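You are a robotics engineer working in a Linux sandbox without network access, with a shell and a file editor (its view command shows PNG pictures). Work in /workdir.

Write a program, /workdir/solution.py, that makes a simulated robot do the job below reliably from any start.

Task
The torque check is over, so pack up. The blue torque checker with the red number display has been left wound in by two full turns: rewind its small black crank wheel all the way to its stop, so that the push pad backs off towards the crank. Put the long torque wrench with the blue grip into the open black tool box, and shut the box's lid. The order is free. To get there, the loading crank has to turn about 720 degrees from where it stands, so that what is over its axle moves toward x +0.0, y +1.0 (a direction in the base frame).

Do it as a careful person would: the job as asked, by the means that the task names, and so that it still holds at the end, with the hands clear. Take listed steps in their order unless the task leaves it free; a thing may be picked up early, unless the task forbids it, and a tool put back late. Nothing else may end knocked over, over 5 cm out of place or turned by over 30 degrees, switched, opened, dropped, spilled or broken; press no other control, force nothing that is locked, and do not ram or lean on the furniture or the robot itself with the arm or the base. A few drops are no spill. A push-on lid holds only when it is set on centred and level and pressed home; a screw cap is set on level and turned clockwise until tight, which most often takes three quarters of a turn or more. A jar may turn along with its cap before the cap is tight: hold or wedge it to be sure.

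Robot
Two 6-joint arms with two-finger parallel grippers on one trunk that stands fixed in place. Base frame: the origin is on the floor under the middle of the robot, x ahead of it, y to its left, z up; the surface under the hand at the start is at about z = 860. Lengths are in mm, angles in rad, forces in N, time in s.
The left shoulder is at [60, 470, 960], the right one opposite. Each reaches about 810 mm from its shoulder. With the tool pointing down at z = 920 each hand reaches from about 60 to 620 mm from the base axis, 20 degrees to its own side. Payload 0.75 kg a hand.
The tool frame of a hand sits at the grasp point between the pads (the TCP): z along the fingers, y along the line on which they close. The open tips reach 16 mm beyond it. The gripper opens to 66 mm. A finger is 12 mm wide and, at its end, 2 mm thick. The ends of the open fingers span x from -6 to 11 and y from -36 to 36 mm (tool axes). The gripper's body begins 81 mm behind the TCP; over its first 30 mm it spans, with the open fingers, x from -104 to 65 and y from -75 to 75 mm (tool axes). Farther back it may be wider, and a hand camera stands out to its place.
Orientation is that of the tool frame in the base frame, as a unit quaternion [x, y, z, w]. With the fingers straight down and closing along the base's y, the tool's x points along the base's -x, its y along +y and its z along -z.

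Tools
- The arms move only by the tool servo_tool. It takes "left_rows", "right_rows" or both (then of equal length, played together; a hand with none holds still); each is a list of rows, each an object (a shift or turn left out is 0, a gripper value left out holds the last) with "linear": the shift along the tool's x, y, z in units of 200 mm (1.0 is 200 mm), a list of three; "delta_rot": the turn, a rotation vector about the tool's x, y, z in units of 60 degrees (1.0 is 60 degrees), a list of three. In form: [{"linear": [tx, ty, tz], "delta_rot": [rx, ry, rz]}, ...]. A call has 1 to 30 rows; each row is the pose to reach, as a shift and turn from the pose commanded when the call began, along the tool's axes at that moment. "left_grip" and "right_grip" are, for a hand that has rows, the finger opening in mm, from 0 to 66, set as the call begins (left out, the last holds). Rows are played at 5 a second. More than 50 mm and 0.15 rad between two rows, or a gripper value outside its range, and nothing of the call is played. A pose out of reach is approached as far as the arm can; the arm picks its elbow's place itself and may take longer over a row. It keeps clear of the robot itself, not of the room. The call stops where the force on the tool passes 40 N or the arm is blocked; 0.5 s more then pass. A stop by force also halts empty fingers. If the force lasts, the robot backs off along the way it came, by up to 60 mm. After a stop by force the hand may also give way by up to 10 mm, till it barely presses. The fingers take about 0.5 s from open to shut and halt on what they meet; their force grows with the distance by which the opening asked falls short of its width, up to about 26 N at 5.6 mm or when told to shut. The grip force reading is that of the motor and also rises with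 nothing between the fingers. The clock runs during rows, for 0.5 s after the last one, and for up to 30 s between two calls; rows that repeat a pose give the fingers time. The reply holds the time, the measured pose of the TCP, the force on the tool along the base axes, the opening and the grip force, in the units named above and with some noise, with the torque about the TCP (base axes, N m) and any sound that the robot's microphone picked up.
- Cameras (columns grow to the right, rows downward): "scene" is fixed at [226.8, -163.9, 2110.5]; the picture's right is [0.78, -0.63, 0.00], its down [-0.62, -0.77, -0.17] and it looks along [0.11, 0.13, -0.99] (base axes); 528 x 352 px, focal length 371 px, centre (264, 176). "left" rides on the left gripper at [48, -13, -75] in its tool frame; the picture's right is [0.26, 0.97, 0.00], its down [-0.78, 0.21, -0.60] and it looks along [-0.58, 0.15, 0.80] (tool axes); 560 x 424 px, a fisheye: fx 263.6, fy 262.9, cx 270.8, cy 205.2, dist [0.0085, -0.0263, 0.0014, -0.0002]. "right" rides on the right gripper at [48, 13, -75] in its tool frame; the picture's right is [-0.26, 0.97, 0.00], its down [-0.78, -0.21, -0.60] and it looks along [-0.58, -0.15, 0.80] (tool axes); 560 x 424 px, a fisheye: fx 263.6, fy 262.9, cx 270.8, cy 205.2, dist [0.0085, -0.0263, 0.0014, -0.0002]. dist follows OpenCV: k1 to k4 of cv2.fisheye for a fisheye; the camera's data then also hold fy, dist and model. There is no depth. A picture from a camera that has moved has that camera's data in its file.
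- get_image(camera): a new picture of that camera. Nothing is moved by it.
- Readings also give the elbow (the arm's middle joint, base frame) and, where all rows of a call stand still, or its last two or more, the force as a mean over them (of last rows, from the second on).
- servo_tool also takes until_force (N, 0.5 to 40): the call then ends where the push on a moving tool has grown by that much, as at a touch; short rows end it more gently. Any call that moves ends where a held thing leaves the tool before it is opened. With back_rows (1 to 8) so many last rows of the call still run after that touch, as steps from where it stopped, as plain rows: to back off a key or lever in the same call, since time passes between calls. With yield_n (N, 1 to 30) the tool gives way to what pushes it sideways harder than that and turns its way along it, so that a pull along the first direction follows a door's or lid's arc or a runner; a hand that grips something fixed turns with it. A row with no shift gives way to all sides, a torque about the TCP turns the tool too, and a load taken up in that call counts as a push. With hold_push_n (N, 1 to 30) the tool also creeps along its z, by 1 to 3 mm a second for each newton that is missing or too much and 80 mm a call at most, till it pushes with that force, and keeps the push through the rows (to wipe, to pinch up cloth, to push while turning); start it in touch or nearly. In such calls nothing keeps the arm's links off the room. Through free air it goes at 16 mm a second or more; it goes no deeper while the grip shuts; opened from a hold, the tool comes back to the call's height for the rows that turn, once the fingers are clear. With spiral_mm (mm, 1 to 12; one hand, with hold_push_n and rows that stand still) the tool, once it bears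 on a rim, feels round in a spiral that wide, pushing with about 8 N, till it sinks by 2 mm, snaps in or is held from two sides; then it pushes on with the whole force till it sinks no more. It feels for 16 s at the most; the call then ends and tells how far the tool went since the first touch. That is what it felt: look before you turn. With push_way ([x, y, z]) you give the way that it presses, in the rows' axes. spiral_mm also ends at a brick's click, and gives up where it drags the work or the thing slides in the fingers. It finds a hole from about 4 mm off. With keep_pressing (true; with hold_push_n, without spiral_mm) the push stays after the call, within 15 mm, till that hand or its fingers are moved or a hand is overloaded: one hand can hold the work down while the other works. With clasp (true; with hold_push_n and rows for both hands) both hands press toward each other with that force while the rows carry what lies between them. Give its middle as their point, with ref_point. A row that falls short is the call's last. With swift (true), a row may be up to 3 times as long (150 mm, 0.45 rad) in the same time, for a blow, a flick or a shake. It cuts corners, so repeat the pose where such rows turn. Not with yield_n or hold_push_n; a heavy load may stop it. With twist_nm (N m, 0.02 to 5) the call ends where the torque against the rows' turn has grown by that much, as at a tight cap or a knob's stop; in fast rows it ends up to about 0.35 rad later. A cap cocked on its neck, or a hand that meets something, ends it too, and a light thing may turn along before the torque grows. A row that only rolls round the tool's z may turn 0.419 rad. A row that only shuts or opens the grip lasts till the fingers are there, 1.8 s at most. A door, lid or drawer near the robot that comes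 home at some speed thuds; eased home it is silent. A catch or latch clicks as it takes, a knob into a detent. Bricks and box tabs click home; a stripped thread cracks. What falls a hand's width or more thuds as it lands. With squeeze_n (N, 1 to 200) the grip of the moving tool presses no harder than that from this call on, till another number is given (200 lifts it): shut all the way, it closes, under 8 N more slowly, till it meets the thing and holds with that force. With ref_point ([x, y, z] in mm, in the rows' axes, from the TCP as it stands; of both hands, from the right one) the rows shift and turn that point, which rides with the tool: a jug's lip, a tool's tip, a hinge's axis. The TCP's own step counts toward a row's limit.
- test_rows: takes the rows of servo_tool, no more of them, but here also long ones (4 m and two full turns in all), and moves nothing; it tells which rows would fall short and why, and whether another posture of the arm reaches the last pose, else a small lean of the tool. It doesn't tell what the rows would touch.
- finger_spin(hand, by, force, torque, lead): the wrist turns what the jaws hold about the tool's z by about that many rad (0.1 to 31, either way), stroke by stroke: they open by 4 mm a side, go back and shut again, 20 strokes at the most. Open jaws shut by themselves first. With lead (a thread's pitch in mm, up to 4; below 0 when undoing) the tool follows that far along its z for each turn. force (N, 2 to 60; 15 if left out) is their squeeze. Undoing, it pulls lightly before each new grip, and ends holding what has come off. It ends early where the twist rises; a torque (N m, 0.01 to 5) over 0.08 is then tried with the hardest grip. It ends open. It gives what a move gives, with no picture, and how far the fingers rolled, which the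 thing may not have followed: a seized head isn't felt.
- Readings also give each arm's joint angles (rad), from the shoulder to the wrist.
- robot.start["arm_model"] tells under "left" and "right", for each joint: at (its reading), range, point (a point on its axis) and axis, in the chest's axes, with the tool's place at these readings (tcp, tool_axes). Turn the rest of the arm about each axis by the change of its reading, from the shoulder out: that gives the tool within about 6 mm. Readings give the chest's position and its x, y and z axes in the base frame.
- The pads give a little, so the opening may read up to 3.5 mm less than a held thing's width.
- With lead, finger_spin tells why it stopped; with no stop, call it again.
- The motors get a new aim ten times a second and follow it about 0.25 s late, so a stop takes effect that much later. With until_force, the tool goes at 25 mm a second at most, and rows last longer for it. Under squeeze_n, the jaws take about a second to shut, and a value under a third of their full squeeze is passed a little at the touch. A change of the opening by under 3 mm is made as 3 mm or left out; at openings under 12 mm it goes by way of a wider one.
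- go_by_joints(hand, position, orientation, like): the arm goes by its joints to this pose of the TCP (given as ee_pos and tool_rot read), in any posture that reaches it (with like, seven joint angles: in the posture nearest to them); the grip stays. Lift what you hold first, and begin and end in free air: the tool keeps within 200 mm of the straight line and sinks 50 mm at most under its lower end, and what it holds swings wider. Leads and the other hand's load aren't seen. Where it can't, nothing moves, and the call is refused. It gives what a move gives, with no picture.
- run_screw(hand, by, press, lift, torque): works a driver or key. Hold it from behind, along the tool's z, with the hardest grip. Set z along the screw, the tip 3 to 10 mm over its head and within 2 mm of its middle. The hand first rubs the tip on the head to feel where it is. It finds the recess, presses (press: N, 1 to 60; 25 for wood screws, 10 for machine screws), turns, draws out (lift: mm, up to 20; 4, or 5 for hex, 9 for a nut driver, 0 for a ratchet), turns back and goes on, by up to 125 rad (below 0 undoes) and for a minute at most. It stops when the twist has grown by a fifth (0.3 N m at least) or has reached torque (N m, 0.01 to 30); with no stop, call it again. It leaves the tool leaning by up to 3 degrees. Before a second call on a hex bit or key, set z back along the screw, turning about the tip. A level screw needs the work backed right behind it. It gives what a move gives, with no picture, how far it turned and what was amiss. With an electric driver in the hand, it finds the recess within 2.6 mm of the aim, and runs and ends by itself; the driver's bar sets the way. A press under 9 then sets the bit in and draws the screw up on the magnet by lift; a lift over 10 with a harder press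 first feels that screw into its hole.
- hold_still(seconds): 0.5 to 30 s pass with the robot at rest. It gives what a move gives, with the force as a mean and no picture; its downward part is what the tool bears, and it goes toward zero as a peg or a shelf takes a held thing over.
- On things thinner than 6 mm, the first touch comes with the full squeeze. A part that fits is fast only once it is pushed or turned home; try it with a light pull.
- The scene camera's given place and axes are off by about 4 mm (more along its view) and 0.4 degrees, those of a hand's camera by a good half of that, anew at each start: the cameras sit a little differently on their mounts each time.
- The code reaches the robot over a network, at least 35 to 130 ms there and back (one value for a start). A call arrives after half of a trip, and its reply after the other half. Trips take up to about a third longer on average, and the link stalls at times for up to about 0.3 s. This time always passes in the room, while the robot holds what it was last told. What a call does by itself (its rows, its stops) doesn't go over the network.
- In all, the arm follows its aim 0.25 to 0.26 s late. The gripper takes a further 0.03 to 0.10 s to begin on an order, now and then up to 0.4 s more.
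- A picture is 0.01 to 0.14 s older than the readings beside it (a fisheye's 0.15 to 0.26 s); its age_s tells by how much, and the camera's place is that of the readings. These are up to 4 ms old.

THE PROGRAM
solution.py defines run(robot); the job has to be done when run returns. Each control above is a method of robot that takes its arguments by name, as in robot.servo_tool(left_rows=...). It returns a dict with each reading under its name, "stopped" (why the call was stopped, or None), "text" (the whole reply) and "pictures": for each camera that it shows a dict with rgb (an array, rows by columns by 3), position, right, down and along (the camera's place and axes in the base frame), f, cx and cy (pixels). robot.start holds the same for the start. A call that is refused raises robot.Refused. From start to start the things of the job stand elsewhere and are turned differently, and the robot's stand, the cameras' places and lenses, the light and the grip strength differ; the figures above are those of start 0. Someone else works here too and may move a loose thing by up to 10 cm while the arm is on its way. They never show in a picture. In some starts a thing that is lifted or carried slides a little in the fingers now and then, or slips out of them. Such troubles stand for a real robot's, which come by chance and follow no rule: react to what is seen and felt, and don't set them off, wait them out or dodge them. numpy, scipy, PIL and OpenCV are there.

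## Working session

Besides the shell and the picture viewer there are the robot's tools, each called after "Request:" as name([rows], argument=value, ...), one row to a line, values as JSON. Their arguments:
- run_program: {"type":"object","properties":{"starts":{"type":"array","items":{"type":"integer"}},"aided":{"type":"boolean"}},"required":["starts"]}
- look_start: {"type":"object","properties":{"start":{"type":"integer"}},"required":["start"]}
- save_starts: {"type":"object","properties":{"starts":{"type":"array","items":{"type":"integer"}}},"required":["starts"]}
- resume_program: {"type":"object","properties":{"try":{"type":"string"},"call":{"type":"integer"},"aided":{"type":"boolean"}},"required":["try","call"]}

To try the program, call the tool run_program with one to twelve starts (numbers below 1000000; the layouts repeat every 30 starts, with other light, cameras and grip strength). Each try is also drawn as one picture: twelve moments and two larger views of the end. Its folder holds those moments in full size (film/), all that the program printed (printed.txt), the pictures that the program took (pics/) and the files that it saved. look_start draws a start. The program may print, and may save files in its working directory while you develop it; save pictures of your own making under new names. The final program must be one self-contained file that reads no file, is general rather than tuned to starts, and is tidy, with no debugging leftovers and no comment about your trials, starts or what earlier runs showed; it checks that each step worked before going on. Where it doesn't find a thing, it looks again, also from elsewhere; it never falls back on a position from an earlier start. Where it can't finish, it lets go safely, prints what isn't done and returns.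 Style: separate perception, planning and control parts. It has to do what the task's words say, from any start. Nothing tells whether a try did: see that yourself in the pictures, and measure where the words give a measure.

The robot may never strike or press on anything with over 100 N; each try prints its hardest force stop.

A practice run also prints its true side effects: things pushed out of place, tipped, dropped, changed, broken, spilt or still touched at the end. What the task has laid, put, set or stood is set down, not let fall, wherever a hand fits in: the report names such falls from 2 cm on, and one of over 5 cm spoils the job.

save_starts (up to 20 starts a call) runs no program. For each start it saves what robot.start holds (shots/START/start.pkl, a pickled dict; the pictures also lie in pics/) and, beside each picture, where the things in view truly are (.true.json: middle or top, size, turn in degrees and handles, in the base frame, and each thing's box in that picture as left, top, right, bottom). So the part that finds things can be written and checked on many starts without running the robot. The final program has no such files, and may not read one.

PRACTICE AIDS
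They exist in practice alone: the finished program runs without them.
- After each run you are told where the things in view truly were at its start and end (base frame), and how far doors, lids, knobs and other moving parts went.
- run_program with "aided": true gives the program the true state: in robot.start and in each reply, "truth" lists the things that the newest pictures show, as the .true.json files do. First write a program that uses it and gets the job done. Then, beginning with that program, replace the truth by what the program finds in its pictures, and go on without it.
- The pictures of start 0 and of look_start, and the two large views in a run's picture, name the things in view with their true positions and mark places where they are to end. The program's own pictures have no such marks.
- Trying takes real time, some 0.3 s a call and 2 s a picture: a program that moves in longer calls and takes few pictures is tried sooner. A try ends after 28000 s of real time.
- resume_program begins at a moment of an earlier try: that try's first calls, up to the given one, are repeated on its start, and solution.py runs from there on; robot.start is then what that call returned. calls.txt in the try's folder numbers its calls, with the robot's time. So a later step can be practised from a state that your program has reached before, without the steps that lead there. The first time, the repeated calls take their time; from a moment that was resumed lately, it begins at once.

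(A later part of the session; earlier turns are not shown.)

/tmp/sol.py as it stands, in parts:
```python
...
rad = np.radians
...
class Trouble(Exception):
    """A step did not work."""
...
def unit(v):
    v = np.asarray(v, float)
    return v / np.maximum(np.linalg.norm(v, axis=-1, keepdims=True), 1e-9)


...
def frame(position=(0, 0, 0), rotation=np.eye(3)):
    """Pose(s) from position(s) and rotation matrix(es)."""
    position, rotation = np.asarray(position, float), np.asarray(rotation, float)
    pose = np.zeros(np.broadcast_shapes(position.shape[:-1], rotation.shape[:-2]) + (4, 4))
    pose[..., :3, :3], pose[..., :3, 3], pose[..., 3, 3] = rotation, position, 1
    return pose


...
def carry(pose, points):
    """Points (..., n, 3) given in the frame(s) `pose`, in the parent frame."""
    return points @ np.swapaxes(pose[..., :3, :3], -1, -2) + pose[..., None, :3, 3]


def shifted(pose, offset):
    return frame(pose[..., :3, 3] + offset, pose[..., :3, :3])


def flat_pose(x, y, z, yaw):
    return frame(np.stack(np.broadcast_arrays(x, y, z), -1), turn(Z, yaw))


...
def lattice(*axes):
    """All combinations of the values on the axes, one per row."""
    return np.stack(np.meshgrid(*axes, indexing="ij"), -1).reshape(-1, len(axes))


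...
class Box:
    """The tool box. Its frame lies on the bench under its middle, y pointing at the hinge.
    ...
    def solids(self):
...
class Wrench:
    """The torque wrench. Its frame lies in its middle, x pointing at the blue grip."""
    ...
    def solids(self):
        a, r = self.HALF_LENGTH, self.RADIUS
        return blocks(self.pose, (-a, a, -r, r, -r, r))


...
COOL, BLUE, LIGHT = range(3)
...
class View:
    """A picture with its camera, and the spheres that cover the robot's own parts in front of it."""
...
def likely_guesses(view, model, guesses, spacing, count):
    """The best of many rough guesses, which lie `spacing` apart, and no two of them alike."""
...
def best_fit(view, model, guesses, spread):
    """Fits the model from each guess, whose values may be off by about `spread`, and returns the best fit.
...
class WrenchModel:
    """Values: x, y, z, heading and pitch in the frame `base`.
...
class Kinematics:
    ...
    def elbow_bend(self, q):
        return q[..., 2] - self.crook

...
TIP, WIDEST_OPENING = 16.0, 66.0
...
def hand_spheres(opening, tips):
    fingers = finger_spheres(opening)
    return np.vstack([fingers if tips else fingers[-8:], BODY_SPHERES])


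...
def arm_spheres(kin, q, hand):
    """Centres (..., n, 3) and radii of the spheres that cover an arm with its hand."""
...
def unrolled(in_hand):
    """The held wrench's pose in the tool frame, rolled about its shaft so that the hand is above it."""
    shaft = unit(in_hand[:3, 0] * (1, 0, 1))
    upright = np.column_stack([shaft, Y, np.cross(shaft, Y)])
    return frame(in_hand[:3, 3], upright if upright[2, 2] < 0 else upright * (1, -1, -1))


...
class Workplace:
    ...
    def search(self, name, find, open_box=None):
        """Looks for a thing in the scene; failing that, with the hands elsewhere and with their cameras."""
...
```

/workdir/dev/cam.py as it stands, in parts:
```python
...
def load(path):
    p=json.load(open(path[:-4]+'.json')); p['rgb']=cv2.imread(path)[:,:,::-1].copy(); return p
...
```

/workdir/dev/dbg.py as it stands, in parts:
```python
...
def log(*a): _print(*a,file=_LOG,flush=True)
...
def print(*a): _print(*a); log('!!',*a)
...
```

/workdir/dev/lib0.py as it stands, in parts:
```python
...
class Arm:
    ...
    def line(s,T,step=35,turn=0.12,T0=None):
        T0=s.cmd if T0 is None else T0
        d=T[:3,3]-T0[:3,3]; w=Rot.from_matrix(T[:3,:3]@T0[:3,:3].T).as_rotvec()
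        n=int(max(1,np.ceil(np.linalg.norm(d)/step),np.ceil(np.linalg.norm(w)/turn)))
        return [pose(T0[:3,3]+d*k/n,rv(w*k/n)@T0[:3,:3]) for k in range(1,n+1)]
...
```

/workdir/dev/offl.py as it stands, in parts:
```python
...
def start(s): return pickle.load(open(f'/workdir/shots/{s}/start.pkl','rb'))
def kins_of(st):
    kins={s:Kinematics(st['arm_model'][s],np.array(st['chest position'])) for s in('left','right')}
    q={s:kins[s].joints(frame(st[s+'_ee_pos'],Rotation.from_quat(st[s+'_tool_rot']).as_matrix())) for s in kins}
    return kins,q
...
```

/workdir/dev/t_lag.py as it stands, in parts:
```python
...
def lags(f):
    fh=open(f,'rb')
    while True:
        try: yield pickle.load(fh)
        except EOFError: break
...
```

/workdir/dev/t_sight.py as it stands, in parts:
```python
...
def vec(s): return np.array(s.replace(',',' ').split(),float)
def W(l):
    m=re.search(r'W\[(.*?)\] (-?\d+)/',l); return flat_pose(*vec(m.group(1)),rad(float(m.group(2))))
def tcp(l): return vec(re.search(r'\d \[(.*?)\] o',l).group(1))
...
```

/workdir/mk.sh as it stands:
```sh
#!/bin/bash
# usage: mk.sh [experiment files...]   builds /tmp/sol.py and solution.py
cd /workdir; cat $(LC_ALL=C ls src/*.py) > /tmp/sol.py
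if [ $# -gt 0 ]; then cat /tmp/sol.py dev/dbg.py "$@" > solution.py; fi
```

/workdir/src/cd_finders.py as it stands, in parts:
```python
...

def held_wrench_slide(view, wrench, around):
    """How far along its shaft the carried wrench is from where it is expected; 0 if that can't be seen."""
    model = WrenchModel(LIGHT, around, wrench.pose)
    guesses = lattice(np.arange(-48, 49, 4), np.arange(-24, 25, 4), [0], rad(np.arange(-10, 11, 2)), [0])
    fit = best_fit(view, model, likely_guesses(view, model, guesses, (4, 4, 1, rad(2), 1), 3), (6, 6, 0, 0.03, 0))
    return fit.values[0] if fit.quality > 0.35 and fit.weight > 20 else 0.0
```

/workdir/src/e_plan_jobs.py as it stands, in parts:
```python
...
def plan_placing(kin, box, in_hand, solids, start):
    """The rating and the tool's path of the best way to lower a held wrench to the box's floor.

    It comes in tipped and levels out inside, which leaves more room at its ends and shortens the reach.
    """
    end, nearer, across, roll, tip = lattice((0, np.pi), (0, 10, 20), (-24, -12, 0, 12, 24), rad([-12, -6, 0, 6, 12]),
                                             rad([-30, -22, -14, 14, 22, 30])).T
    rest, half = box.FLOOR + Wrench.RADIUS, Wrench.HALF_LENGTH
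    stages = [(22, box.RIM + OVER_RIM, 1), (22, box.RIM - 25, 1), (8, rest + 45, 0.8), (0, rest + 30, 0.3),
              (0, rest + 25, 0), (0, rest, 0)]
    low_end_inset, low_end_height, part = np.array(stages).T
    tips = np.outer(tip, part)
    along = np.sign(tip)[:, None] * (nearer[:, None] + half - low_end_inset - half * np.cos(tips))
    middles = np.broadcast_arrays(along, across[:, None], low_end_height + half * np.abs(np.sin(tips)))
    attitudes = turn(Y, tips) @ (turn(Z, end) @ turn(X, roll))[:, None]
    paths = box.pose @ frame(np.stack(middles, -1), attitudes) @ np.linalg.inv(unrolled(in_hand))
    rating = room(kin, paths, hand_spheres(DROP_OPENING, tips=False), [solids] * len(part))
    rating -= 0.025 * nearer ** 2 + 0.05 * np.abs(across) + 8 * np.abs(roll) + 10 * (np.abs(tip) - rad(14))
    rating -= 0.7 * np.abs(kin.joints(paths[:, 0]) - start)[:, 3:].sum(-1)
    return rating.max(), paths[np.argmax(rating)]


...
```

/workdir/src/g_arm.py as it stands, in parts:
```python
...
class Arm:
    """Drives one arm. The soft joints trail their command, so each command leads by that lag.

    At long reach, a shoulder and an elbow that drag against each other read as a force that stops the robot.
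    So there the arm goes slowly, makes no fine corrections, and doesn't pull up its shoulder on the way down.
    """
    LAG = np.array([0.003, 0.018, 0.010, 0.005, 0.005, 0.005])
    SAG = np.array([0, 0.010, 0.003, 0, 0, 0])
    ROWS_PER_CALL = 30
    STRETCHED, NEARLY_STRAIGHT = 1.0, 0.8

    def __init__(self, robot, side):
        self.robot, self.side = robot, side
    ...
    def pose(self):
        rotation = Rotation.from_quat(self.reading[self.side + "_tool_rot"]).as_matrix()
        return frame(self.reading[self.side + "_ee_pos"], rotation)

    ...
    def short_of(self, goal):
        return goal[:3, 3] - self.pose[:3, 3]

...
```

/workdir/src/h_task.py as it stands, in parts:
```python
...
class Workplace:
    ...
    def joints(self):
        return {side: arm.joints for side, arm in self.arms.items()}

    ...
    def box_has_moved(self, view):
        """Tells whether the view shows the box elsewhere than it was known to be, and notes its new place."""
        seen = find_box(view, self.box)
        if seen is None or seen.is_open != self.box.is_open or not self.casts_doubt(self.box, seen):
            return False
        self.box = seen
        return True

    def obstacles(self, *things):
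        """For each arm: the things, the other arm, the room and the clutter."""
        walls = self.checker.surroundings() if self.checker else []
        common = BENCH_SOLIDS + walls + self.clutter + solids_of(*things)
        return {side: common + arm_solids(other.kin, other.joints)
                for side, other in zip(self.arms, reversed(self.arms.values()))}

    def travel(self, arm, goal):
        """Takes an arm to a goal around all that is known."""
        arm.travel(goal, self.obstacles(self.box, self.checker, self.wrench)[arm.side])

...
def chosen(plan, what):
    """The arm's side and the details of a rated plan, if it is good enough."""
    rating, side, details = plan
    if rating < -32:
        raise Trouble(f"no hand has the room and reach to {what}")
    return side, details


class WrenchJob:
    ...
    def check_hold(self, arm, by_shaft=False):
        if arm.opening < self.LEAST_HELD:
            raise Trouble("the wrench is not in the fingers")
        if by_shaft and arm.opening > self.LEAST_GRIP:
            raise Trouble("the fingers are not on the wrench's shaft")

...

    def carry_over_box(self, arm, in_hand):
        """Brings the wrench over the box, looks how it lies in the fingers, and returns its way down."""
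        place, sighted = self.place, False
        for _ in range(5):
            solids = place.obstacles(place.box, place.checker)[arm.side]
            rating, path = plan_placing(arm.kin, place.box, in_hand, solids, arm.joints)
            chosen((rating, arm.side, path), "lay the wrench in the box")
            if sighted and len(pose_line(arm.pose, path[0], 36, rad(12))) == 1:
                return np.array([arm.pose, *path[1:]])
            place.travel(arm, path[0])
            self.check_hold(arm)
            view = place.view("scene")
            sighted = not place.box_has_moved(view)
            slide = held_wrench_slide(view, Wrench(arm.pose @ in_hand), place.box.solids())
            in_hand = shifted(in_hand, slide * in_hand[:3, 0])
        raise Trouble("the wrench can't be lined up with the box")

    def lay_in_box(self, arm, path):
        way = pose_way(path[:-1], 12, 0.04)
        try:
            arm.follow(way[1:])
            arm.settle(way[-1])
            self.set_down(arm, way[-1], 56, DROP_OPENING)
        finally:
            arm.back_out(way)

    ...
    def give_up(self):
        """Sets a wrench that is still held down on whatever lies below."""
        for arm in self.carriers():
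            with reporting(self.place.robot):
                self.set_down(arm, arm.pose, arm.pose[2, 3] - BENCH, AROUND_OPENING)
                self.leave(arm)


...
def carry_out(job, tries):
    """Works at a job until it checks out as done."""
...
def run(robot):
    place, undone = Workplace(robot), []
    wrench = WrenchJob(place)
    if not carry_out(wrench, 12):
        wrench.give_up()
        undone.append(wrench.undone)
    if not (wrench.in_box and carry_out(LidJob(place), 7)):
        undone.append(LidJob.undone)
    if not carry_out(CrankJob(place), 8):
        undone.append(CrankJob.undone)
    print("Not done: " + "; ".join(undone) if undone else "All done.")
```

View /tmp/a.png

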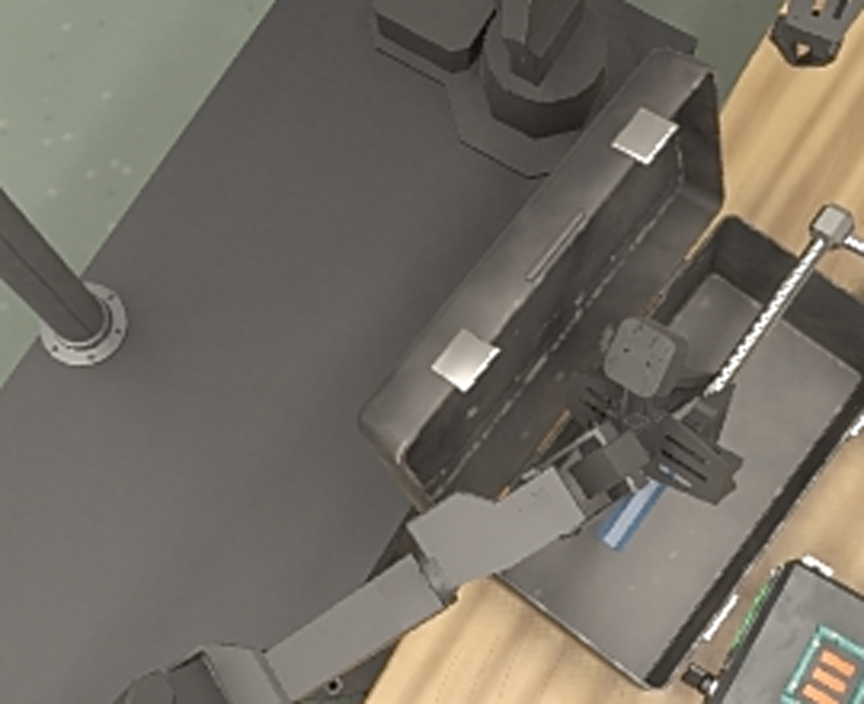

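View /workdir/runs/040_start99/film.png

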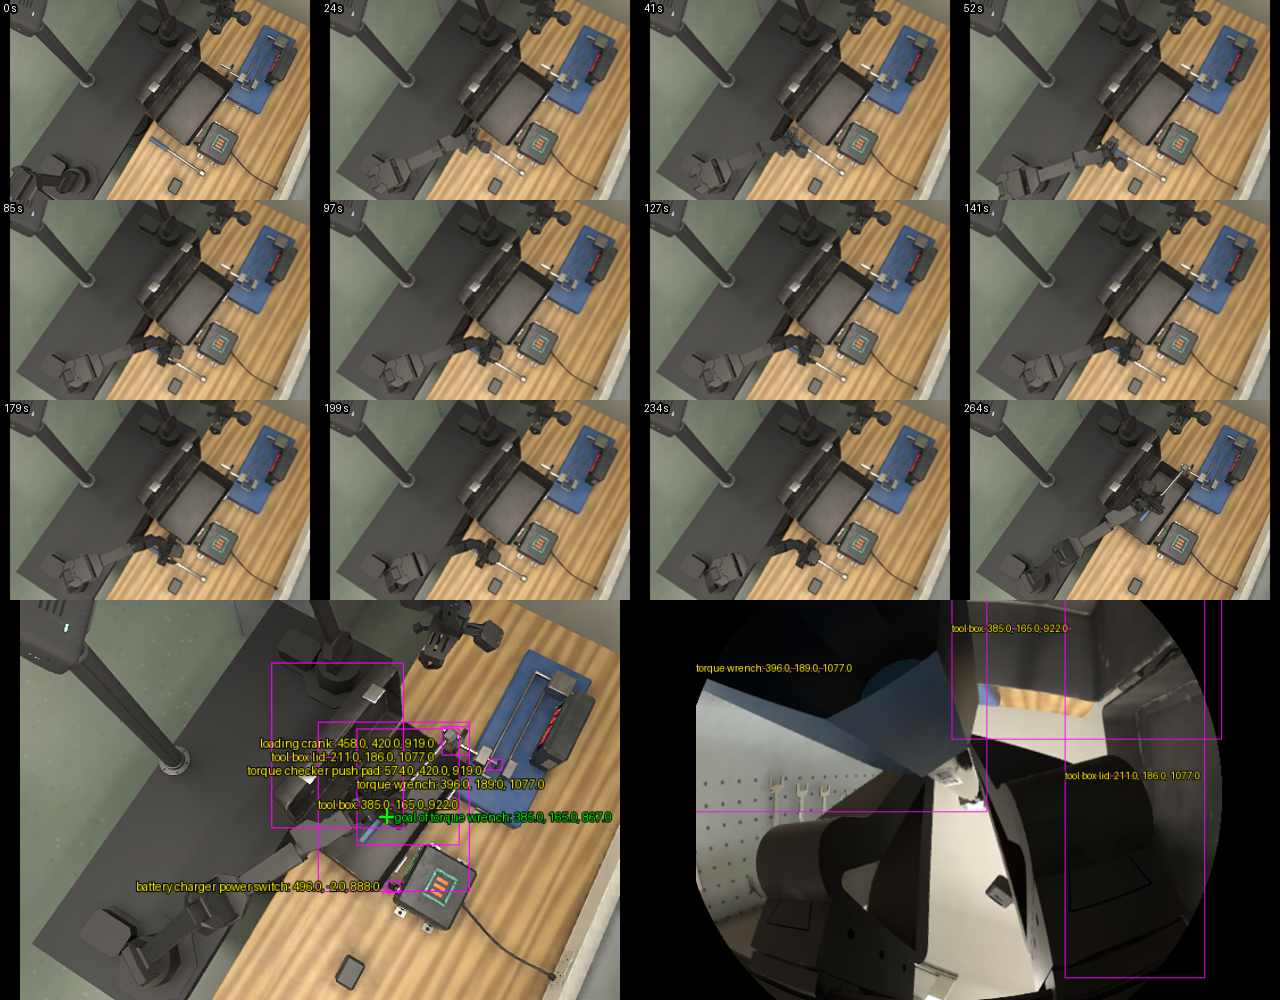

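```bash
cd /workdir; cp old/src_v039/g_arm.py src/g_arm.py; python - <<'E'
s=open('src/cd_finders.py').read()
a=s.index("def held_wrench_slide")
s=s[:a]+'''def held_wrench_offset(view, wrench, around):
    """How far along and across itself the carried wrench is from where it is expected; 0 if that can't be seen."""
    model = WrenchModel(LIGHT, around, wrench.pose)
    guesses = lattice(np.arange(-48, 49, 4), np.arange(-32, 33, 4), [0], rad(np.arange(-10, 11, 2)), [0])
    fit = best_fit(view, model, likely_guesses(view, model, guesses, (4, 4, 1, rad(2), 1), 3), (6, 6, 0, 0.03, 0))
    return fit.values[:3] * (fit.quality > 0.35 and fit.weight > 20)
'''
open('src/cd_finders.py','w').write(s)
E
./mk.sh; cat > dev/t_off.py <<'E'
from offl import *
from t_sight import vec,W,tcp
import glob,re,os
st=start(99); kins,qh=kins_of(st); E=[]
for d in sorted(glob.glob('/workdir/runs/03[3-9]_*')):
    L=open(d+'/log.txt').read().split('\n')
    k=[i for i,l in enumerate(L) if 'held_wrench_slide' in l]
    if not k or not any('plan_pick' in l for l in L[:k[0]]): continue
    k=k[0]; line=[l for l in L[:k] if l[:1].isdigit()][-1]
    pk=[l for l in L[:k] if 'plan_pick' in l][-1]; z,x=[vec(v) for v in re.findall(r'\[(.*?)\]',pk)]
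    z=unit(z); x=unit(x-z*(x@z)); grasp=frame(3*X-z*(TIP-12),np.column_stack([x,np.cross(z,x),z])); ih=np.linalg.inv(grasp)
    f=open(d+'/lags.pkl','rb'); pose=None
    try:
        while 1:
            r=pickle.load(f)
            if 'carry_over_box' in r[1] and np.linalg.norm(r[9][:3,3]-tcp(line))<0.2: pose,q,side=r[9],r[6],r[0]
    except EOFError: pass
    if pose is None: continue
    calls=[c.split() for c in open(d+'/calls.txt') if c[0].isdigit()]; gi=[float(c[1]) for c in calls if c[3]=='get_image']
    n=int(np.argmin(np.abs(np.array(gi)-float(line.split()[0])))); P=[p for p in sorted(glob.glob(d+'/pics/*.png')) if not os.path.basename(p).startswith('000')]
    if n>=len(P) or 'scene' not in P[n]: print('?',d); continue
    sph=np.vstack([np.column_stack(arm_spheres(kins[s],q if s==side else qh[s],hand_spheres(15 if s==side else 66,True))) for s in kins])
    view=View(load(P[n]),sph)
    m=re.search(r'\[(.*?)\] (-?[\d.]+) lid (\d+)',[l for l in L[:k] if 'find_box [' in l][0]); box=Box(flat_pose(*vec(m.group(1)),rad(float(m.group(2)))),rad(float(m.group(3))))
    m=re.search(r'B\[(.*?)\] (-?\d+)',[l for l in L if l[:1].isdigit()][0]); tb=flat_pose(*vec(m.group(1)),860,rad(float(m.group(2))))
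    true=carry(np.linalg.inv(tb),W(line)[None,:3,3])[0]
    exp=pose@unrolled(ih); off=held_wrench_offset(view,Wrench(exp),box.solids())
    e0=carry(np.linalg.inv(box.pose),exp[None,:3,3])[0]-true; e1=carry(np.linalg.inv(box.pose),carry(exp,off[None]))[0]-true
    E.append([*e0[:2],*e1[:2]])
    if max(abs(e0[:2]).max(),abs(e1[:2]).max())>11 or not off.any(): print(d[14:],'off',off[:2].round(),'err before',e0.round(),'after',e1.round())
E=np.array(E); print(len(E),'rms',np.sqrt((E**2).mean(0)),'max',abs(E).max(0))
E
cd dev; python t_off.py
```

```text
033_start44 off [ -7. -13.] err before [14. 11.  4.] after [ 6. -2.  6.]
033_start46 off [ 6. 17.] err before [ -7. -19.   7.] after [-1. -2. 12.]
033_start79 off [-11.  -6.] err before [-12.  -6.   1.] after [-1.  1. -1.]
036_start37 off [-5. 13.] err before [  8. -13.   5.] after [3. 0. 6.]
036_start41 off [-10.   1.] err before [-15.   3.   2.] after [-7.  2.  6.]
036_start44 off [ -6. -13.] err before [11. 12.  4.] after [ 5. -1.  5.]
036_start96 off [-9. -8.] err before [13.  6.  2.] after [ 5. -2.  6.]
037_start63 off [-0. 14.] err before [  3. -17.   2.] after [ 2. -3.  3.]
037_start68 off [-11.  12.] err before [  8. -13.  -5.] after [-1. -1.  2.]
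038_start68 off [-13.  11.] err before [  7. -12.  -8.] after [-4. -1. -2.]
038_start69 off [ -5. -14.] err before [-11. -13.  13.] after [-6.  1. 15.]
038_start76 off [-13.  16.] err before [ 16. -15.   2.] after [2. 0. 2.]
039_start102 off [ -8. -11.] err before [12. 10.  0.] after [ 5. -1.  2.]
039_start61 off [16.  8.] err before [16.  3. 19.] after [ 0. -5. 22.]
039_start99 off [-15. -22.] err before [-28. -23.   9.] after [-12.  -1.  10.]
37 rms [9.42 9.08 4.2  2.24] max [28.24 22.8  12.39  5.49]
```

```bash
cd /workdir; python - <<'E'
s=open('src/h_task.py').read()
a=s.index("    def carry_over_box"); b=s.index("    def lay_in_box")
s=s[:a]+'''    def carry_over_box(self, arm, in_hand):
        """Brings the wrench over the box, looks where it has got to, and returns its corrected way down."""
        place, upright = self.place, unrolled(in_hand)
        for _ in range(3):
            solids = place.obstacles(place.box, place.checker)[arm.side]
            rating, path = plan_placing(arm.kin, place.box, in_hand, solids, arm.joints)
            chosen((rating, arm.side, path), "lay the wrench in the box")
            place.travel(arm, path[0])
            self.check_hold(arm)
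            view = place.view("scene")
            if not place.box_has_moved(view):
                offset = held_wrench_offset(view, Wrench(arm.pose @ upright), place.box.solids())
                first, *others = path @ frame(-upright[:3, :3] @ offset)
                return np.array([arm.pose, shifted(first, -20 * Z), *others])
        raise Trouble("the box does not stay in its place")

'''+s[b:]
open('src/h_task.py','w').write(s)
s=open('src/e_plan_jobs.py').read()
s=s.replace('''    It comes in tipped and levels out inside, which leaves more room at its ends and shortens the reach.
    """''','''    It comes in tipped and levels out inside, which leaves more room at its ends and shortens the reach.
    A stretched arm may be too weak to raise it, so an elbow that is still well bent over the box is preferred.
    """''')
s=s.replace('''    rating -= 0.7 * np.abs(kin.joints(paths[:, 0]) - start)[:, 3:].sum(-1)
    return rating.max(), paths[np.argmax(rating)]
''','''    over = kin.joints(paths[:, 0])
    rating -= 0.7 * np.abs(over - start)[:, 3:].sum(-1) + 20 * np.maximum(0.8 - kin.elbow_bend(over), 0)
    return rating.max(), paths[np.argmax(rating)]
''')
open('src/e_plan_jobs.py','w').write(s)
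s=open('dev/dbg.py').read()
s=s.replace('held_wrench_slide','held_wrench_offset')
open('dev/dbg.py','w').write(s)
E
./mk.sh; sed -n 1,40p dev/t_plan.py
```

```text
from offl import *
what=sys.argv[1]
tl=lambda P: int(np.degrees(np.arccos(min(1,-P[2,2]))))
for s in map(int,sys.argv[2:]):
    st=start(s); box,wr,ch=things(truth_of(s)); kins,q=kins_of(st)
    fixed={sd:ch.solids()+BENCH_SOLIDS+ch.surroundings()+arm_solids(kins[other[sd]],q[other[sd]]) for sd in kins}
    sol={sd:fixed[sd]+box.solids() for sd in kins}
    t=time.time(); out=[s,box.pose[:2,3].round(),int(np.degrees(heading(box.pose)))]
    if 'w' in what:
        r,side,g=plan_pick(kins,wr,box,sol); out+=['pick %.0f'%r,side]
        if side:
            K=kins[side]; inh=np.linalg.inv(g); up=shifted(wr.pose@g,Z*LOOK_HEIGHT); rt,path=plan_placing(K,box,inh,sol[side],K.joints(up))
            out+=[g[:3,2],'place %.0f'%rt,'tip %.0f'%np.degrees(np.arcsin((path[0]@inh)[2,0]))]
            if np.isfinite(rt): out+=['cl %.0f elbow %.2f'%(clearance(K,K.joints(path),hand_spheres(30,False),sol[side]).min(),(K.joints(path)[:,2]-K.crook).min())]
    if 'l' in what:
        r,side,p=plan_tipping(kins,q,box,fixed); K=kins[side]; out+=['tip %.0f'%r,side[0],tl(p[0]),(np.linalg.inv(box.lid_pose())@p[1])[:3,3].round(),'len %.0f el %.2f'%(np.linalg.norm(p[-1,:3,3]-p[1,:3,3]),(K.joints(p)[:,2]-K.crook).min())]
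        r,side,p=plan_pressing(kins,q,replace(box,lid=0.04),fixed); out+=['| press %.0f'%r,side[0],tl(p[0])]
    if 'c' in what:
        sh=replace(box,lid=0.0); r,side,a=plan_cranking(kins,ch,{sd:BENCH_SOLIDS+ch.surroundings()+arm_solids(kins[other[sd]],q[other[sd]])+sh.solids() for sd in kins}); out+=['| crank %.0f'%r,side[0],int(np.degrees(np.arctan2(-a[1,2],-a[2,2]))),int(np.degrees(np.arcsin(a[0,2]))),a[0,0]<0]
    print(*out,'t %.1f'%(time.time()-t))
```

```bash
cd /workdir/dev; cat > t_weak.py <<'E'
from offl import *
import glob
st=start(99); kins,_=kins_of(st); rows=[]
for d in sorted(glob.glob('/workdir/runs/0[234][0-9]_*/lags.pkl')):
    f=open(d,'rb')
    while True:
        try: r=pickle.load(f)
        except Exception: break
        if len(r)<11: continue
        side,stk,ok,q0,qs,qc,q1,sense,op,pose,F=r
        loaded=10<op<28 and any(k in stk for k in('lift','carry_over_box','put_back','lay_in_box','go_on','back_out')) 
        Q=np.vstack([q0,qs]); rise=np.maximum.accumulate(Q[:,1])-Q[:,1]
        if rise.max()<0.04: continue
        k=np.argmax(rise>0.02); P=kins[side].pose(Q[k]); reach=np.linalg.norm((P[:3,3]-kins[side].shoulder)[:2])
        rows.append((loaded,reach,d[14:-9],stk[-4:-1],ok,round(rise.max(),2),round(q1[1]-qc[1],3),round(kins[side].elbow_bend(Q[k]),2)))
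for ld in (True,False):
    R=sorted([r for r in rows if r[0]==ld],key=lambda r:-r[1]); seen=set()
    for r in R:
        if r[2] in seen: continue
        seen.add(r[2]); print(r[0],'%.0f'%r[1],*r[2:])
        if len(seen)>(22 if ld else 6): break
E
python t_weak.py
```

```text
True 717 028_start5 ['go_on', 'travel', 'travel'] False 0.38 0.0 0.54
True 716 020_start5 ['put_back', 'travel', 'travel'] False 0.48 0.0 0.59
True 708 039_start99 ['carry_over_box', 'travel', 'travel'] False 0.05 0.0 0.54
True 704 031_start9 ['carry_out', 'work', 'lay_in_box'] True 0.04 0.017 0.62
True 704 036_start96 ['carry_out', 'work', 'lay_in_box'] True 0.05 0.005 0.64
True 701 031_start6 ['carry_out', 'work', 'lay_in_box'] True 0.05 0.017 0.66
True 701 020_start6 ['carry_over_box', 'travel', 'travel'] False 0.04 0.0 0.57
True 700 023_start6 ['carry_over_box', 'travel', 'travel'] False 0.05 0.0 0.58
True 697 024_start6 ['carry_over_box', 'travel', 'travel'] False 0.05 0.0 0.6
True 681 037_start68 ['put_back', 'travel', 'travel'] False 0.44 0.0 0.71
True 667 037_start77 ['carry_out', 'work', 'lay_in_box'] True 0.04 0.015 0.91
True 665 036_start122 ['carry_out', 'work', 'lay_in_box'] True 0.04 0.012 0.85
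True 566 038_start98 ['work', 'lift', 'move'] True 0.15 0.055 1.39
True 542 031_start8 ['work', 'lift', 'move'] True 0.17 0.052 1.58
True 524 038_start68 ['work', 'lift', 'move'] True 0.17 0.051 1.59
True 520 038_start69 ['work', 'lift', 'move'] True 0.18 0.044 1.61
True 511 031_start5 ['work', 'lift', 'move'] True 0.2 0.046 1.77
True 511 037_start75 ['work', 'lift', 'move'] True 0.17 0.056 1.55
True 509 039_start95 ['work', 'lift', 'move'] True 0.2 0.042 1.78
True 509 039_start125 ['work', 'lift', 'move'] True 0.21 0.052 1.79
True 506 031_start15 ['work', 'lift', 'move'] True 0.18 0.053 1.66
True 505 039_start74 ['carry_out', 'work', 'lay_in_box'] True 0.04 0.007 0.91
True 505 038_start65 ['work', 'lift', 'move'] True 0.19 0.05 1.77
False 731 030_start5 ['_run_code', '<module>', 'run'] False 0.33 0.0 0.59
False 724 029_start5 ['_run_code', '<module>', 'run'] False 0.3 0.0 0.58
False 718 031_start5 ['go_home', 'travel', 'travel'] True 1.11 0.014 0.55
False 718 039_start125 ['carry_out', 'work', 'tip'] True 0.56 0.035 0.77
False 715 040_start99 ['run', 'travel', 'travel'] False 0.48 0.0 0.47
False 712 038_start105 ['carry_out', 'work', 'tip'] True 0.65 0.031 0.77
False 712 031_start15 ['carry_out', 'work', 'tip'] True 0.65 0.036 0.77
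```

```bash
cd /workdir; python - <<'E'
s=open('src/h_task.py').read()
s=s.replace('''            place.travel(arm, path[0])
            self.check_hold(arm)
            view = place.view("scene")
''','''            self.reach_out(arm, path[0])
            view = place.view("scene")
''')
s=s.replace('''    def lay_in_box(self, arm, path):''','''    def reach_out(self, arm, goal):
        """Carries the wrench to a goal. A stretched arm can't bring it back, so a stop close to the goal will do."""
        try:
            self.place.travel(arm, goal)
        except Trouble:
            if arm.bend > arm.STRETCHED or np.linalg.norm(arm.short_of(goal)) > 55:
                raise
        self.check_hold(arm)

    def lay_in_box(self, arm, path):''')
s=s.replace('''        wrench.give_up()
        undone.append(wrench.undone)
''','''        wrench.give_up()
        if not carry_out(wrench, 1):
            wrench.give_up()
            undone.append(wrench.undone)
''')
open('src/h_task.py','w').write(s)
s=open('src/g_arm.py').read()
s=s.replace("    At long reach, a shoulder and an elbow that drag against each other read as a force that stops the robot.\n","    At long reach the shoulder is too weak to raise a load, and the joints' friction reads as a large force.\n")
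open('src/g_arm.py','w').write(s)
s=open('src/e_plan_jobs.py').read()
s=s.replace("    A stretched arm may be too weak to raise it, so an elbow that is still well bent over the box is preferred.\n","    A stretched arm can't raise it, so a way is preferred that begins with a well bent elbow.\n")
open('src/e_plan_jobs.py','w').write(s)
E
./mk.sh; cd dev; python t_plan.py w $(seq 0 19)
```

```text
0 [ 447. -216.] -18 pick 22 right [ 0.    0.26 -0.97] place 22 tip 14 cl 23 elbow 0.94 t 1.8
1 [421. -66.] -74 pick 14 right [ 0.53 -0.15 -0.84] place 21 tip 14 cl 23 elbow 0.89 t 0.9
2 [406.  97.] 85 pick 15 right [ 0.64  0.   -0.77] place 17 tip 30 cl 23 elbow 0.77 t 0.6
3 [329.  70.] -89 pick 14 right [ 0.28 -0.25 -0.93] place 14 tip 30 cl 23 elbow 0.74 t 0.9
4 [440.   9.] 91 pick 9 right [-0.53  0.07 -0.84] place 7 tip -30 cl 17 elbow 0.83 t 0.6
5 [464. 134.] -103 pick -8 right [-0.71  0.12 -0.7 ] place -11 tip -30 cl 9 elbow 0.56 t 0.2
6 [404. 151.] -101 pick 6 right [-0.64  0.   -0.77] place 4 tip -30 cl 23 elbow 0.55 t 0.3
7 [395. -60.] -97 pick 22 right [-0.28 -0.08 -0.96] place 22 tip -14 cl 23 elbow 0.95 t 1.1
8 [424. 110.] -88 pick 4 right [-0.64 -0.13 -0.75] place 4 tip -30 cl 23 elbow 0.59 t 0.3
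9 [383. 160.] 82 pick -4 right [-0.64 -0.26 -0.72] place 5 tip -30 cl 23 elbow 0.56 t 0.4
10 [470. -84.] 79 pick 14 right [-0.41  0.   -0.91] place 12 tip -22 cl 17 elbow 0.89 t 0.7
11 [319. 112.] 89 pick 20 right [ 0.53  0.   -0.85] place 20 tip 22 cl 23 elbow 0.78 t 0.8
12 [414.  20.] -89 pick 21 right [-0.53  0.   -0.85] place 21 tip -14 cl 23 elbow 0.77 t 0.9
13 [411.   2.] -86 pick 20 right [-0.41  0.   -0.91] place 19 tip -22 cl 23 elbow 0.78 t 0.8
14 [363. -80.] -89 pick 23 right [ 0.   -0.09 -1.  ] place 22 tip -14 cl 23 elbow 0.80 t 1.4
15 [431. 106.] -98 pick 3 right [ 0.64  0.2  -0.74] place 10 tip 30 cl 23 elbow 0.68 t 0.3
16 [ 456. -112.] -35 pick 15 right [ 0.41  0.   -0.91] place 12 tip 14 cl 17 elbow 0.78 t 0.6
17 [388. 107.] 85 pick 16 right [ 0.64  0.   -0.77] place 16 tip 30 cl 23 elbow 0.80 t 0.7
18 [431. -70.] 58 pick 19 right [ 0.   -0.34 -0.94] place 19 tip -30 cl 23 elbow 0.77 t 0.7
19 [415. -48.] -89 pick 22 right [ 0.41  0.   -0.91] place 21 tip 14 cl 23 elbow 0.89 t 1.0
```

```bash
cd /workdir; python - <<'E'
s=open('src/h_task.py').read()
s=s.replace('''        if not carry_out(wrench, 1):
            wrench.give_up()
''','''        if not carry_out(wrench, 0):
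''')
open('src/h_task.py','w').write(s)
E
./mk.sh dev/none.py; python dev/t_lint.py
```

```text
unused: ['_', '__init__', 'run']
unused local solids {'values'}
unused local solids {'values'}
```

Request:
run_program(starts=[99,129,159,155,126,128], aided=true)

```text
start 99: the program ran to its end; ended at 541 s after 260 calls; force stops 0; side effects: none; picture: runs/042_start99/film.png
truly, at the start (base frame, mm): loading crank middle [458.0, 420.0, 919.0], turned to 720.0 degrees (shut 0.0, open 1080.0); torque wrench middle [441.0, -108.0, 873.0], turned 177.0 degrees; tool box middle [383.0, 160.0, 921.0], turned 82.0 degrees; tool box lid middle [210.0, 183.0, 1077.0], turned to 105.0 degrees (shut 0.0, open 105.0); torque checker push pad middle [574.0, 420.0, 919.0], slid to -0.0 (shut 0.0, open 26.0); red rag middle [403.0, -701.0, 861.0], its own corners [[274.0, -638.0, 861.0], [336.0, -825.0, 862.0], [525.0, -763.0, 861.0], [463.0, -576.0, 861.0]], 100% lying open; tool battery middle [500.0, -238.0, 892.0], turned -90.0 degrees
truly, at the end (base frame, mm): loading crank middle [458.0, 420.0, 919.0], turned to 0.0 degrees (shut 0.0, open 1080.0); tool box middle [383.0, 160.0, 922.0], turned 82.0 degrees; tool box lid middle [384.0, 160.0, 1027.0], turned to -0.0 degrees (shut 0.0, open 105.0); torque checker screw nut middle [519.0, 420.0, 919.0], slid to 0.0 (shut -1.0, open 37.0); torque checker push pad middle [550.0, 420.0, 919.0], slid to -0.0 (shut 0.0, open 26.0); red rag middle [403.0, -701.0, 861.0], its own corners [[274.0, -638.0, 861.0], [336.0, -825.0, 862.0], [525.0, -763.0, 861.0], [463.0, -576.0, 861.0]], 100% lying open; tool battery middle [500.0, -238.0, 892.0], turned -90.0 degrees
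truly, parts that move: loading crank turns from 0 (shut) to 1080 (open) degrees: 720 at the start, -0 to 720 on the way, 0 at the end; tool box lid turns from 0 (shut) to 105 (open) degrees: 105 at the start, -0 to 105 on the way, -0 at the end; torque checker push pad slides from 0 (shut) to 26 (open) mm: -0 at the start, -0 to -0 on the way, -0 at the end; battery charger power switch turns from 0 (shut) to 90 (open) degrees: 0 at the start, 0 to 0 on the way, 0 at the end; twelve millimetre black bolt drawer slides from 0 (shut) to 126 (open) mm: 0 at the start, 0 to 0 on the way, 0 at the end; twelve millimetre brass bolt drawer slides from 0 (shut) to 126 (open) mm: 0 at the start, 0 to 0 on the way, 0 at the end; thirty millimetre stainless bolt drawer slides from 0 (shut) to 126 (open) mm: 0 at the start, 0 to 0 on the way, 0 at the end; thirty millimetre black bolt drawer slides from 0 (shut) to 126 (open) mm: 0 at the start, 0 to 0 on the way, 0 at the end
All done.

start 129: the program ran to its end; ended at 551 s after 266 calls; force stops 0; side effects: none; picture: runs/042_start129/film.png
truly, at the start (base frame, mm): loading crank middle [458.0, 420.0, 919.0], turned to 720.0 degrees (shut 0.0, open 1080.0); torque wrench middle [441.0, -108.0, 873.0], turned 177.0 degrees; tool box middle [383.0, 160.0, 921.0], turned 82.0 degrees; tool box lid middle [210.0, 183.0, 1077.0], turned to 105.0 degrees (shut 0.0, open 105.0); torque checker push pad middle [574.0, 420.0, 919.0], slid to -0.0 (shut 0.0, open 26.0); red rag middle [403.0, -701.0, 861.0], its own corners [[274.0, -638.0, 861.0], [336.0, -825.0, 862.0], [525.0, -763.0, 861.0], [463.0, -576.0, 861.0]], 100% lying open; tool battery middle [500.0, -238.0, 892.0], turned -90.0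 degrees
truly, at the end (base frame, mm): loading crank middle [458.0, 420.0, 919.0], turned to 0.0 degrees (shut 0.0, open 1080.0); tool box middle [383.0, 160.0, 922.0], turned 83.0 degrees; tool box lid middle [384.0, 160.0, 1027.0], turned to -0.0 degrees (shut 0.0, open 105.0); torque checker screw nut middle [519.0, 420.0, 919.0], slid to 0.0 (shut -1.0, open 37.0); torque checker push pad middle [550.0, 420.0, 919.0], slid to -0.0 (shut 0.0, open 26.0); red rag middle [403.0, -701.0, 861.0], its own corners [[274.0, -638.0, 861.0], [336.0, -825.0, 862.0], [525.0, -763.0, 861.0], [463.0, -576.0, 861.0]], 100% lying open; tool battery middle [500.0, -238.0, 892.0], turned -90.0 degrees
truly, parts that move: loading crank turns from 0 (shut) to 1080 (open) degrees: 720 at the start, -0 to 720 on the way, 0 at the end; tool box lid turns from 0 (shut) to 105 (open) degrees: 105 at the start, -0 to 105 on the way, -0 at the end; torque checker push pad slides from 0 (shut) to 26 (open) mm: -0 at the start, -0 to -0 on the way, -0 at the end; battery charger power switch turns from 0 (shut) to 90 (open) degrees: 0 at the start, 0 to 0 on the way, 0 at the end; thirty millimetre black bolt drawer slides from 0 (shut) to 126 (open) mm: 0 at the start, 0 to 0 on the way, 0 at the end; twelve millimetre brass bolt drawer slides from 0 (shut) to 126 (open) mm: 0 at the start, 0 to 0 on the way, 0 at the end; twelve millimetre black bolt drawer slides from 0 (shut) to 126 (open) mm: 0 at the start, 0 to 0 on the way, 0 at the end; thirty millimetre stainless bolt drawer slides from 0 (shut) to 126 (open) mm: 0 at the start, 0 to 0 on the way, 0 at the end
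All done.

start 159: the program ran to its end; ended at 555 s after 269 calls; force stops 0; side effects: none; picture: runs/042_start159/film.png
truly, at the start (base frame, mm): loading crank middle [458.0, 420.0, 919.0], turned to 720.0 degrees (shut 0.0, open 1080.0); torque wrench middle [441.0, -108.0, 873.0], turned 177.0 degrees; tool box middle [383.0, 160.0, 921.0], turned 82.0 degrees; tool box lid middle [210.0, 183.0, 1077.0], turned to 105.0 degrees (shut 0.0, open 105.0); torque checker push pad middle [574.0, 420.0, 919.0], slid to -0.0 (shut 0.0, open 26.0); red rag middle [403.0, -701.0, 861.0], its own corners [[274.0, -638.0, 861.0], [336.0, -825.0, 862.0], [525.0, -763.0, 861.0], [463.0, -576.0, 861.0]], 100% lying open; tool battery middle [500.0, -238.0, 892.0], turned -90.0 degrees
truly, at the end (base frame, mm): loading crank middle [458.0, 420.0, 919.0], turned to -0.0 degrees (shut 0.0, open 1080.0); tool box middle [383.0, 160.0, 922.0], turned 82.0 degrees; tool box lid middle [384.0, 160.0, 1027.0], turned to -0.0 degrees (shut 0.0, open 105.0); torque checker screw nut middle [518.0, 420.0, 919.0], slid to -0.0 (shut -1.0, open 37.0); torque checker push pad middle [550.0, 420.0, 919.0], slid to -0.0 (shut 0.0, open 26.0); red rag middle [403.0, -701.0, 861.0], its own corners [[274.0, -638.0, 861.0], [336.0, -825.0, 862.0], [525.0, -763.0, 861.0], [463.0, -576.0, 861.0]], 100% lying open; tool battery middle [500.0, -238.0, 892.0], turned -90.0 degrees
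truly, parts that move: loading crank turns from 0 (shut) to 1080 (open) degrees: 720 at the start, -0 to 720 on the way, -0 at the end; tool box lid turns from 0 (shut) to 105 (open) degrees: 105 at the start, -0 to 105 on the way, -0 at the end; torque checker push pad slides from 0 (shut) to 26 (open) mm: -0 at the start, -0 to -0 on the way, -0 at the end; battery charger power switch turns from 0 (shut) to 90 (open) degrees: 0 at the start, 0 to 0 on the way, 0 at the end; twelve millimetre black bolt drawer slides from 0 (shut) to 126 (open) mm: 0 at the start, 0 to 0 on the way, 0 at the end; twelve millimetre brass bolt drawer slides from 0 (shut) to 126 (open) mm: 0 at the start, 0 to 0 on the way, 0 at the end; thirty millimetre black bolt drawer slides from 0 (shut) to 126 (open) mm: 0 at the start, 0 to 0 on the way, 0 at the end; thirty millimetre stainless bolt drawer slides from 0 (shut) to 126 (open) mm: 0 at the start, 0 to 0 on the way, 0 at the end
Trouble: the wrench is not where it was
All done.

start 155: the program ran to its end; ended at 520 s after 240 calls; force stops 1, the hardest at 40 N; side effects: none; picture: runs/042_start155/film.png
truly, at the start (base frame, mm): loading crank middle [558.0, 420.0, 919.0], turned to 720.0 degrees (shut 0.0, open 1080.0); torque wrench middle [514.0, -233.0, 873.0], turned -168.0 degrees; tool box middle [464.0, 134.0, 921.0], turned -103.0 degrees; tool box lid middle [634.0, 94.0, 1077.0], turned to 105.0 degrees (shut 0.0, open 105.0); tool battery middle [600.0, -341.0, 892.0], turned -90.0 degrees; red rag middle [503.0, -701.0, 861.0], its own corners [[374.0, -638.0, 861.0], [436.0, -825.0, 862.0], [625.0, -763.0, 861.0], [563.0, -576.0, 861.0]], 100% lying open; torque checker push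 pad middle [674.0, 420.0, 919.0], slid to -0.0 (shut 0.0, open 26.0)
truly, at the end (base frame, mm): loading crank middle [558.0, 420.0, 919.0], turned to -0.0 degrees (shut 0.0, open 1080.0); tool box middle [464.0, 134.0, 922.0], turned -103.0 degrees; tool box lid middle [463.0, 134.0, 1027.0], turned to -0.0 degrees (shut 0.0, open 105.0); torque checker screw nut middle [618.0, 420.0, 919.0], slid to -0.0 (shut -1.0, open 37.0); tool battery middle [600.0, -341.0, 892.0], turned -90.0 degrees; torque checker push pad middle [650.0, 420.0, 919.0], slid to -0.0 (shut 0.0, open 26.0); red rag middle [503.0, -701.0, 861.0], its own corners [[374.0, -638.0, 861.0], [436.0, -825.0, 862.0], [625.0, -763.0, 861.0], [563.0, -576.0, 861.0]], 100% lying open
truly, parts that move: loading crank turns from 0 (shut) to 1080 (open) degrees: 720 at the start, -0 to 720 on the way, -0 at the end; tool box lid turns from 0 (shut) to 105 (open) degrees: 105 at the start, -0 to 105 on the way, -0 at the end; torque checker push pad slides from 0 (shut) to 26 (open) mm: -0 at the start, -0 to -0 on the way, -0 at the end; thirty millimetre black bolt drawer slides from 0 (shut) to 126 (open) mm: 0 at the start, 0 to 0 on the way, 0 at the end; twelve millimetre black bolt drawer slides from 0 (shut) to 126 (open) mm: 0 at the start, 0 to 0 on the way, 0 at the end; twelve millimetre brass bolt drawer slides from 0 (shut) to 126 (open) mm: 0 at the start, 0 to 0 on the way, 0 at the end; thirty millimetre stainless bolt drawer slides from 0 (shut) to 126 (open) mm: 0 at the start, 0 to 0 on the way, 0 at the end; thirty-five millimetre black bolt drawer slides from 0 (shut) to 126 (open) mm: 0 at the start, 0 to 0 on the way, 0 at the end
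Trouble: the wrench is not where it was
All done.

start 126: the program ran to its end; ended at 510 s after 243 calls; force stops 0; side effects: none; picture: runs/042_start126/film.png
truly, at the start (base frame, mm): loading crank middle [508.0, 420.0, 919.0], turned to 720.0 degrees (shut 0.0, open 1080.0); torque wrench middle [480.0, -184.0, 873.0], turned -176.0 degrees; tool box middle [404.0, 151.0, 921.0], turned -101.0 degrees; tool box lid middle [575.0, 118.0, 1077.0], turned to 105.0 degrees (shut 0.0, open 105.0); torque checker push pad middle [624.0, 420.0, 919.0], slid to -0.0 (shut 0.0, open 26.0); red rag middle [453.0, -701.0, 861.0], its own corners [[324.0, -638.0, 861.0], [386.0, -825.0, 862.0], [575.0, -763.0, 861.0], [513.0, -576.0, 861.0]], 100% lying open; tool battery middle [550.0, -281.0, 892.0], turned -90.0 degrees
truly, at the end (base frame, mm): loading crank middle [508.0, 420.0, 919.0], turned to 0.0 degrees (shut 0.0, open 1080.0); tool box middle [403.0, 151.0, 922.0], turned -101.0 degrees; tool box lid middle [402.0, 151.0, 1027.0], turned to -0.0 degrees (shut 0.0, open 105.0); torque checker screw nut middle [569.0, 420.0, 919.0], slid to 0.0 (shut -1.0, open 37.0); torque checker push pad middle [600.0, 420.0, 919.0], slid to -0.0 (shut 0.0, open 26.0); red rag middle [453.0, -701.0, 861.0], its own corners [[324.0, -638.0, 861.0], [386.0, -825.0, 862.0], [575.0, -763.0, 861.0], [513.0, -576.0, 861.0]], 100% lying open; tool battery middle [550.0, -281.0, 892.0], turned -90.0 degrees
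truly, parts that move: loading crank turns from 0 (shut) to 1080 (open) degrees: 720 at the start, -0 to 720 on the way, 0 at the end; tool box lid turns from 0 (shut) to 105 (open) degrees: 105 at the start, -0 to 105 on the way, -0 at the end; torque checker push pad slides from 0 (shut) to 26 (open) mm: -0 at the start, -0 to -0 on the way, -0 at the end; thirty millimetre black bolt drawer slides from 0 (shut) to 126 (open) mm: 0 at the start, 0 to 0 on the way, 0 at the end; twelve millimetre black bolt drawer slides from 0 (shut) to 126 (open) mm: 0 at the start, 0 to 0 on the way, 0 at the end; twelve millimetre brass bolt drawer slides from 0 (shut) to 126 (open) mm: 0 at the start, 0 to 0 on the way, 0 at the end; thirty millimetre stainless bolt drawer slides from 0 (shut) to 126 (open) mm: 0 at the start, 0 to 0 on the way, 0 at the end; battery charger power switch turns from 0 (shut) to 90 (open) degrees: 0 at the start, 0 to 0 on the way, 0 at the end
Trouble: the wrench is not where it was
All done.

start 128: the program ran to its end; ended at 487 s after 228 calls; force stops 0; side effects: none; picture: runs/042_start128/film.png
truly, at the start (base frame, mm): loading crank middle [558.0, 420.0, 919.0], turned to 720.0 degrees (shut 0.0, open 1080.0); torque wrench middle [536.0, -183.0, 873.0], turned 173.0 degrees; tool box middle [424.0, 110.0, 921.0], turned -88.0 degrees; tool box lid middle [598.0, 115.0, 1077.0], turned to 105.0 degrees (shut 0.0, open 105.0); red rag middle [503.0, -701.0, 861.0], its own corners [[374.0, -638.0, 861.0], [436.0, -825.0, 862.0], [625.0, -763.0, 861.0], [563.0, -576.0, 861.0]], 100% lying open; tool battery middle [600.0, -301.0, 892.0], turned -90.0 degrees; torque checker push pad middle [674.0, 420.0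, 919.0], slid to -0.0 (shut 0.0, open 26.0)
truly, at the end (base frame, mm): loading crank middle [558.0, 420.0, 919.0], turned to -0.0 degrees (shut 0.0, open 1080.0); tool box middle [424.0, 110.0, 922.0], turned -88.0 degrees; tool box lid middle [423.0, 110.0, 1027.0], turned to -0.0 degrees (shut 0.0, open 105.0); torque checker screw nut middle [618.0, 420.0, 919.0], slid to -0.0 (shut -1.0, open 37.0); torque checker push pad middle [650.0, 420.0, 919.0], slid to -0.0 (shut 0.0, open 26.0); red rag middle [503.0, -701.0, 861.0], its own corners [[374.0, -638.0, 861.0], [436.0, -825.0, 862.0], [625.0, -763.0, 861.0], [563.0, -576.0, 861.0]], 100% lying open; tool battery middle [600.0, -301.0, 892.0], turned -90.0 degrees
truly, parts that move: loading crank turns from 0 (shut) to 1080 (open) degrees: 720 at the start, -0 to 720 on the way, -0 at the end; tool box lid turns from 0 (shut) to 105 (open) degrees: 105 at the start, -0 to 105 on the way, -0 at the end; torque checker push pad slides from 0 (shut) to 26 (open) mm: -0 at the start, -0 to -0 on the way, -0 at the end; thirty millimetre black bolt drawer slides from 0 (shut) to 126 (open) mm: 0 at the start, 0 to 0 on the way, 0 at the end; twelve millimetre black bolt drawer slides from 0 (shut) to 126 (open) mm: 0 at the start, 0 to 0 on the way, 0 at the end; twelve millimetre brass bolt drawer slides from 0 (shut) to 126 (open) mm: 0 at the start, 0 to 0 on the way, 0 at the end; thirty millimetre stainless bolt drawer slides from 0 (shut) to 126 (open) mm: 0 at the start, 0 to 0 on the way, 0 at the end; battery charger power switch turns from 0 (shut) to 90 (open) degrees: 0 at the start, 0 to 0 on the way, 0 at the end
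All done.
```

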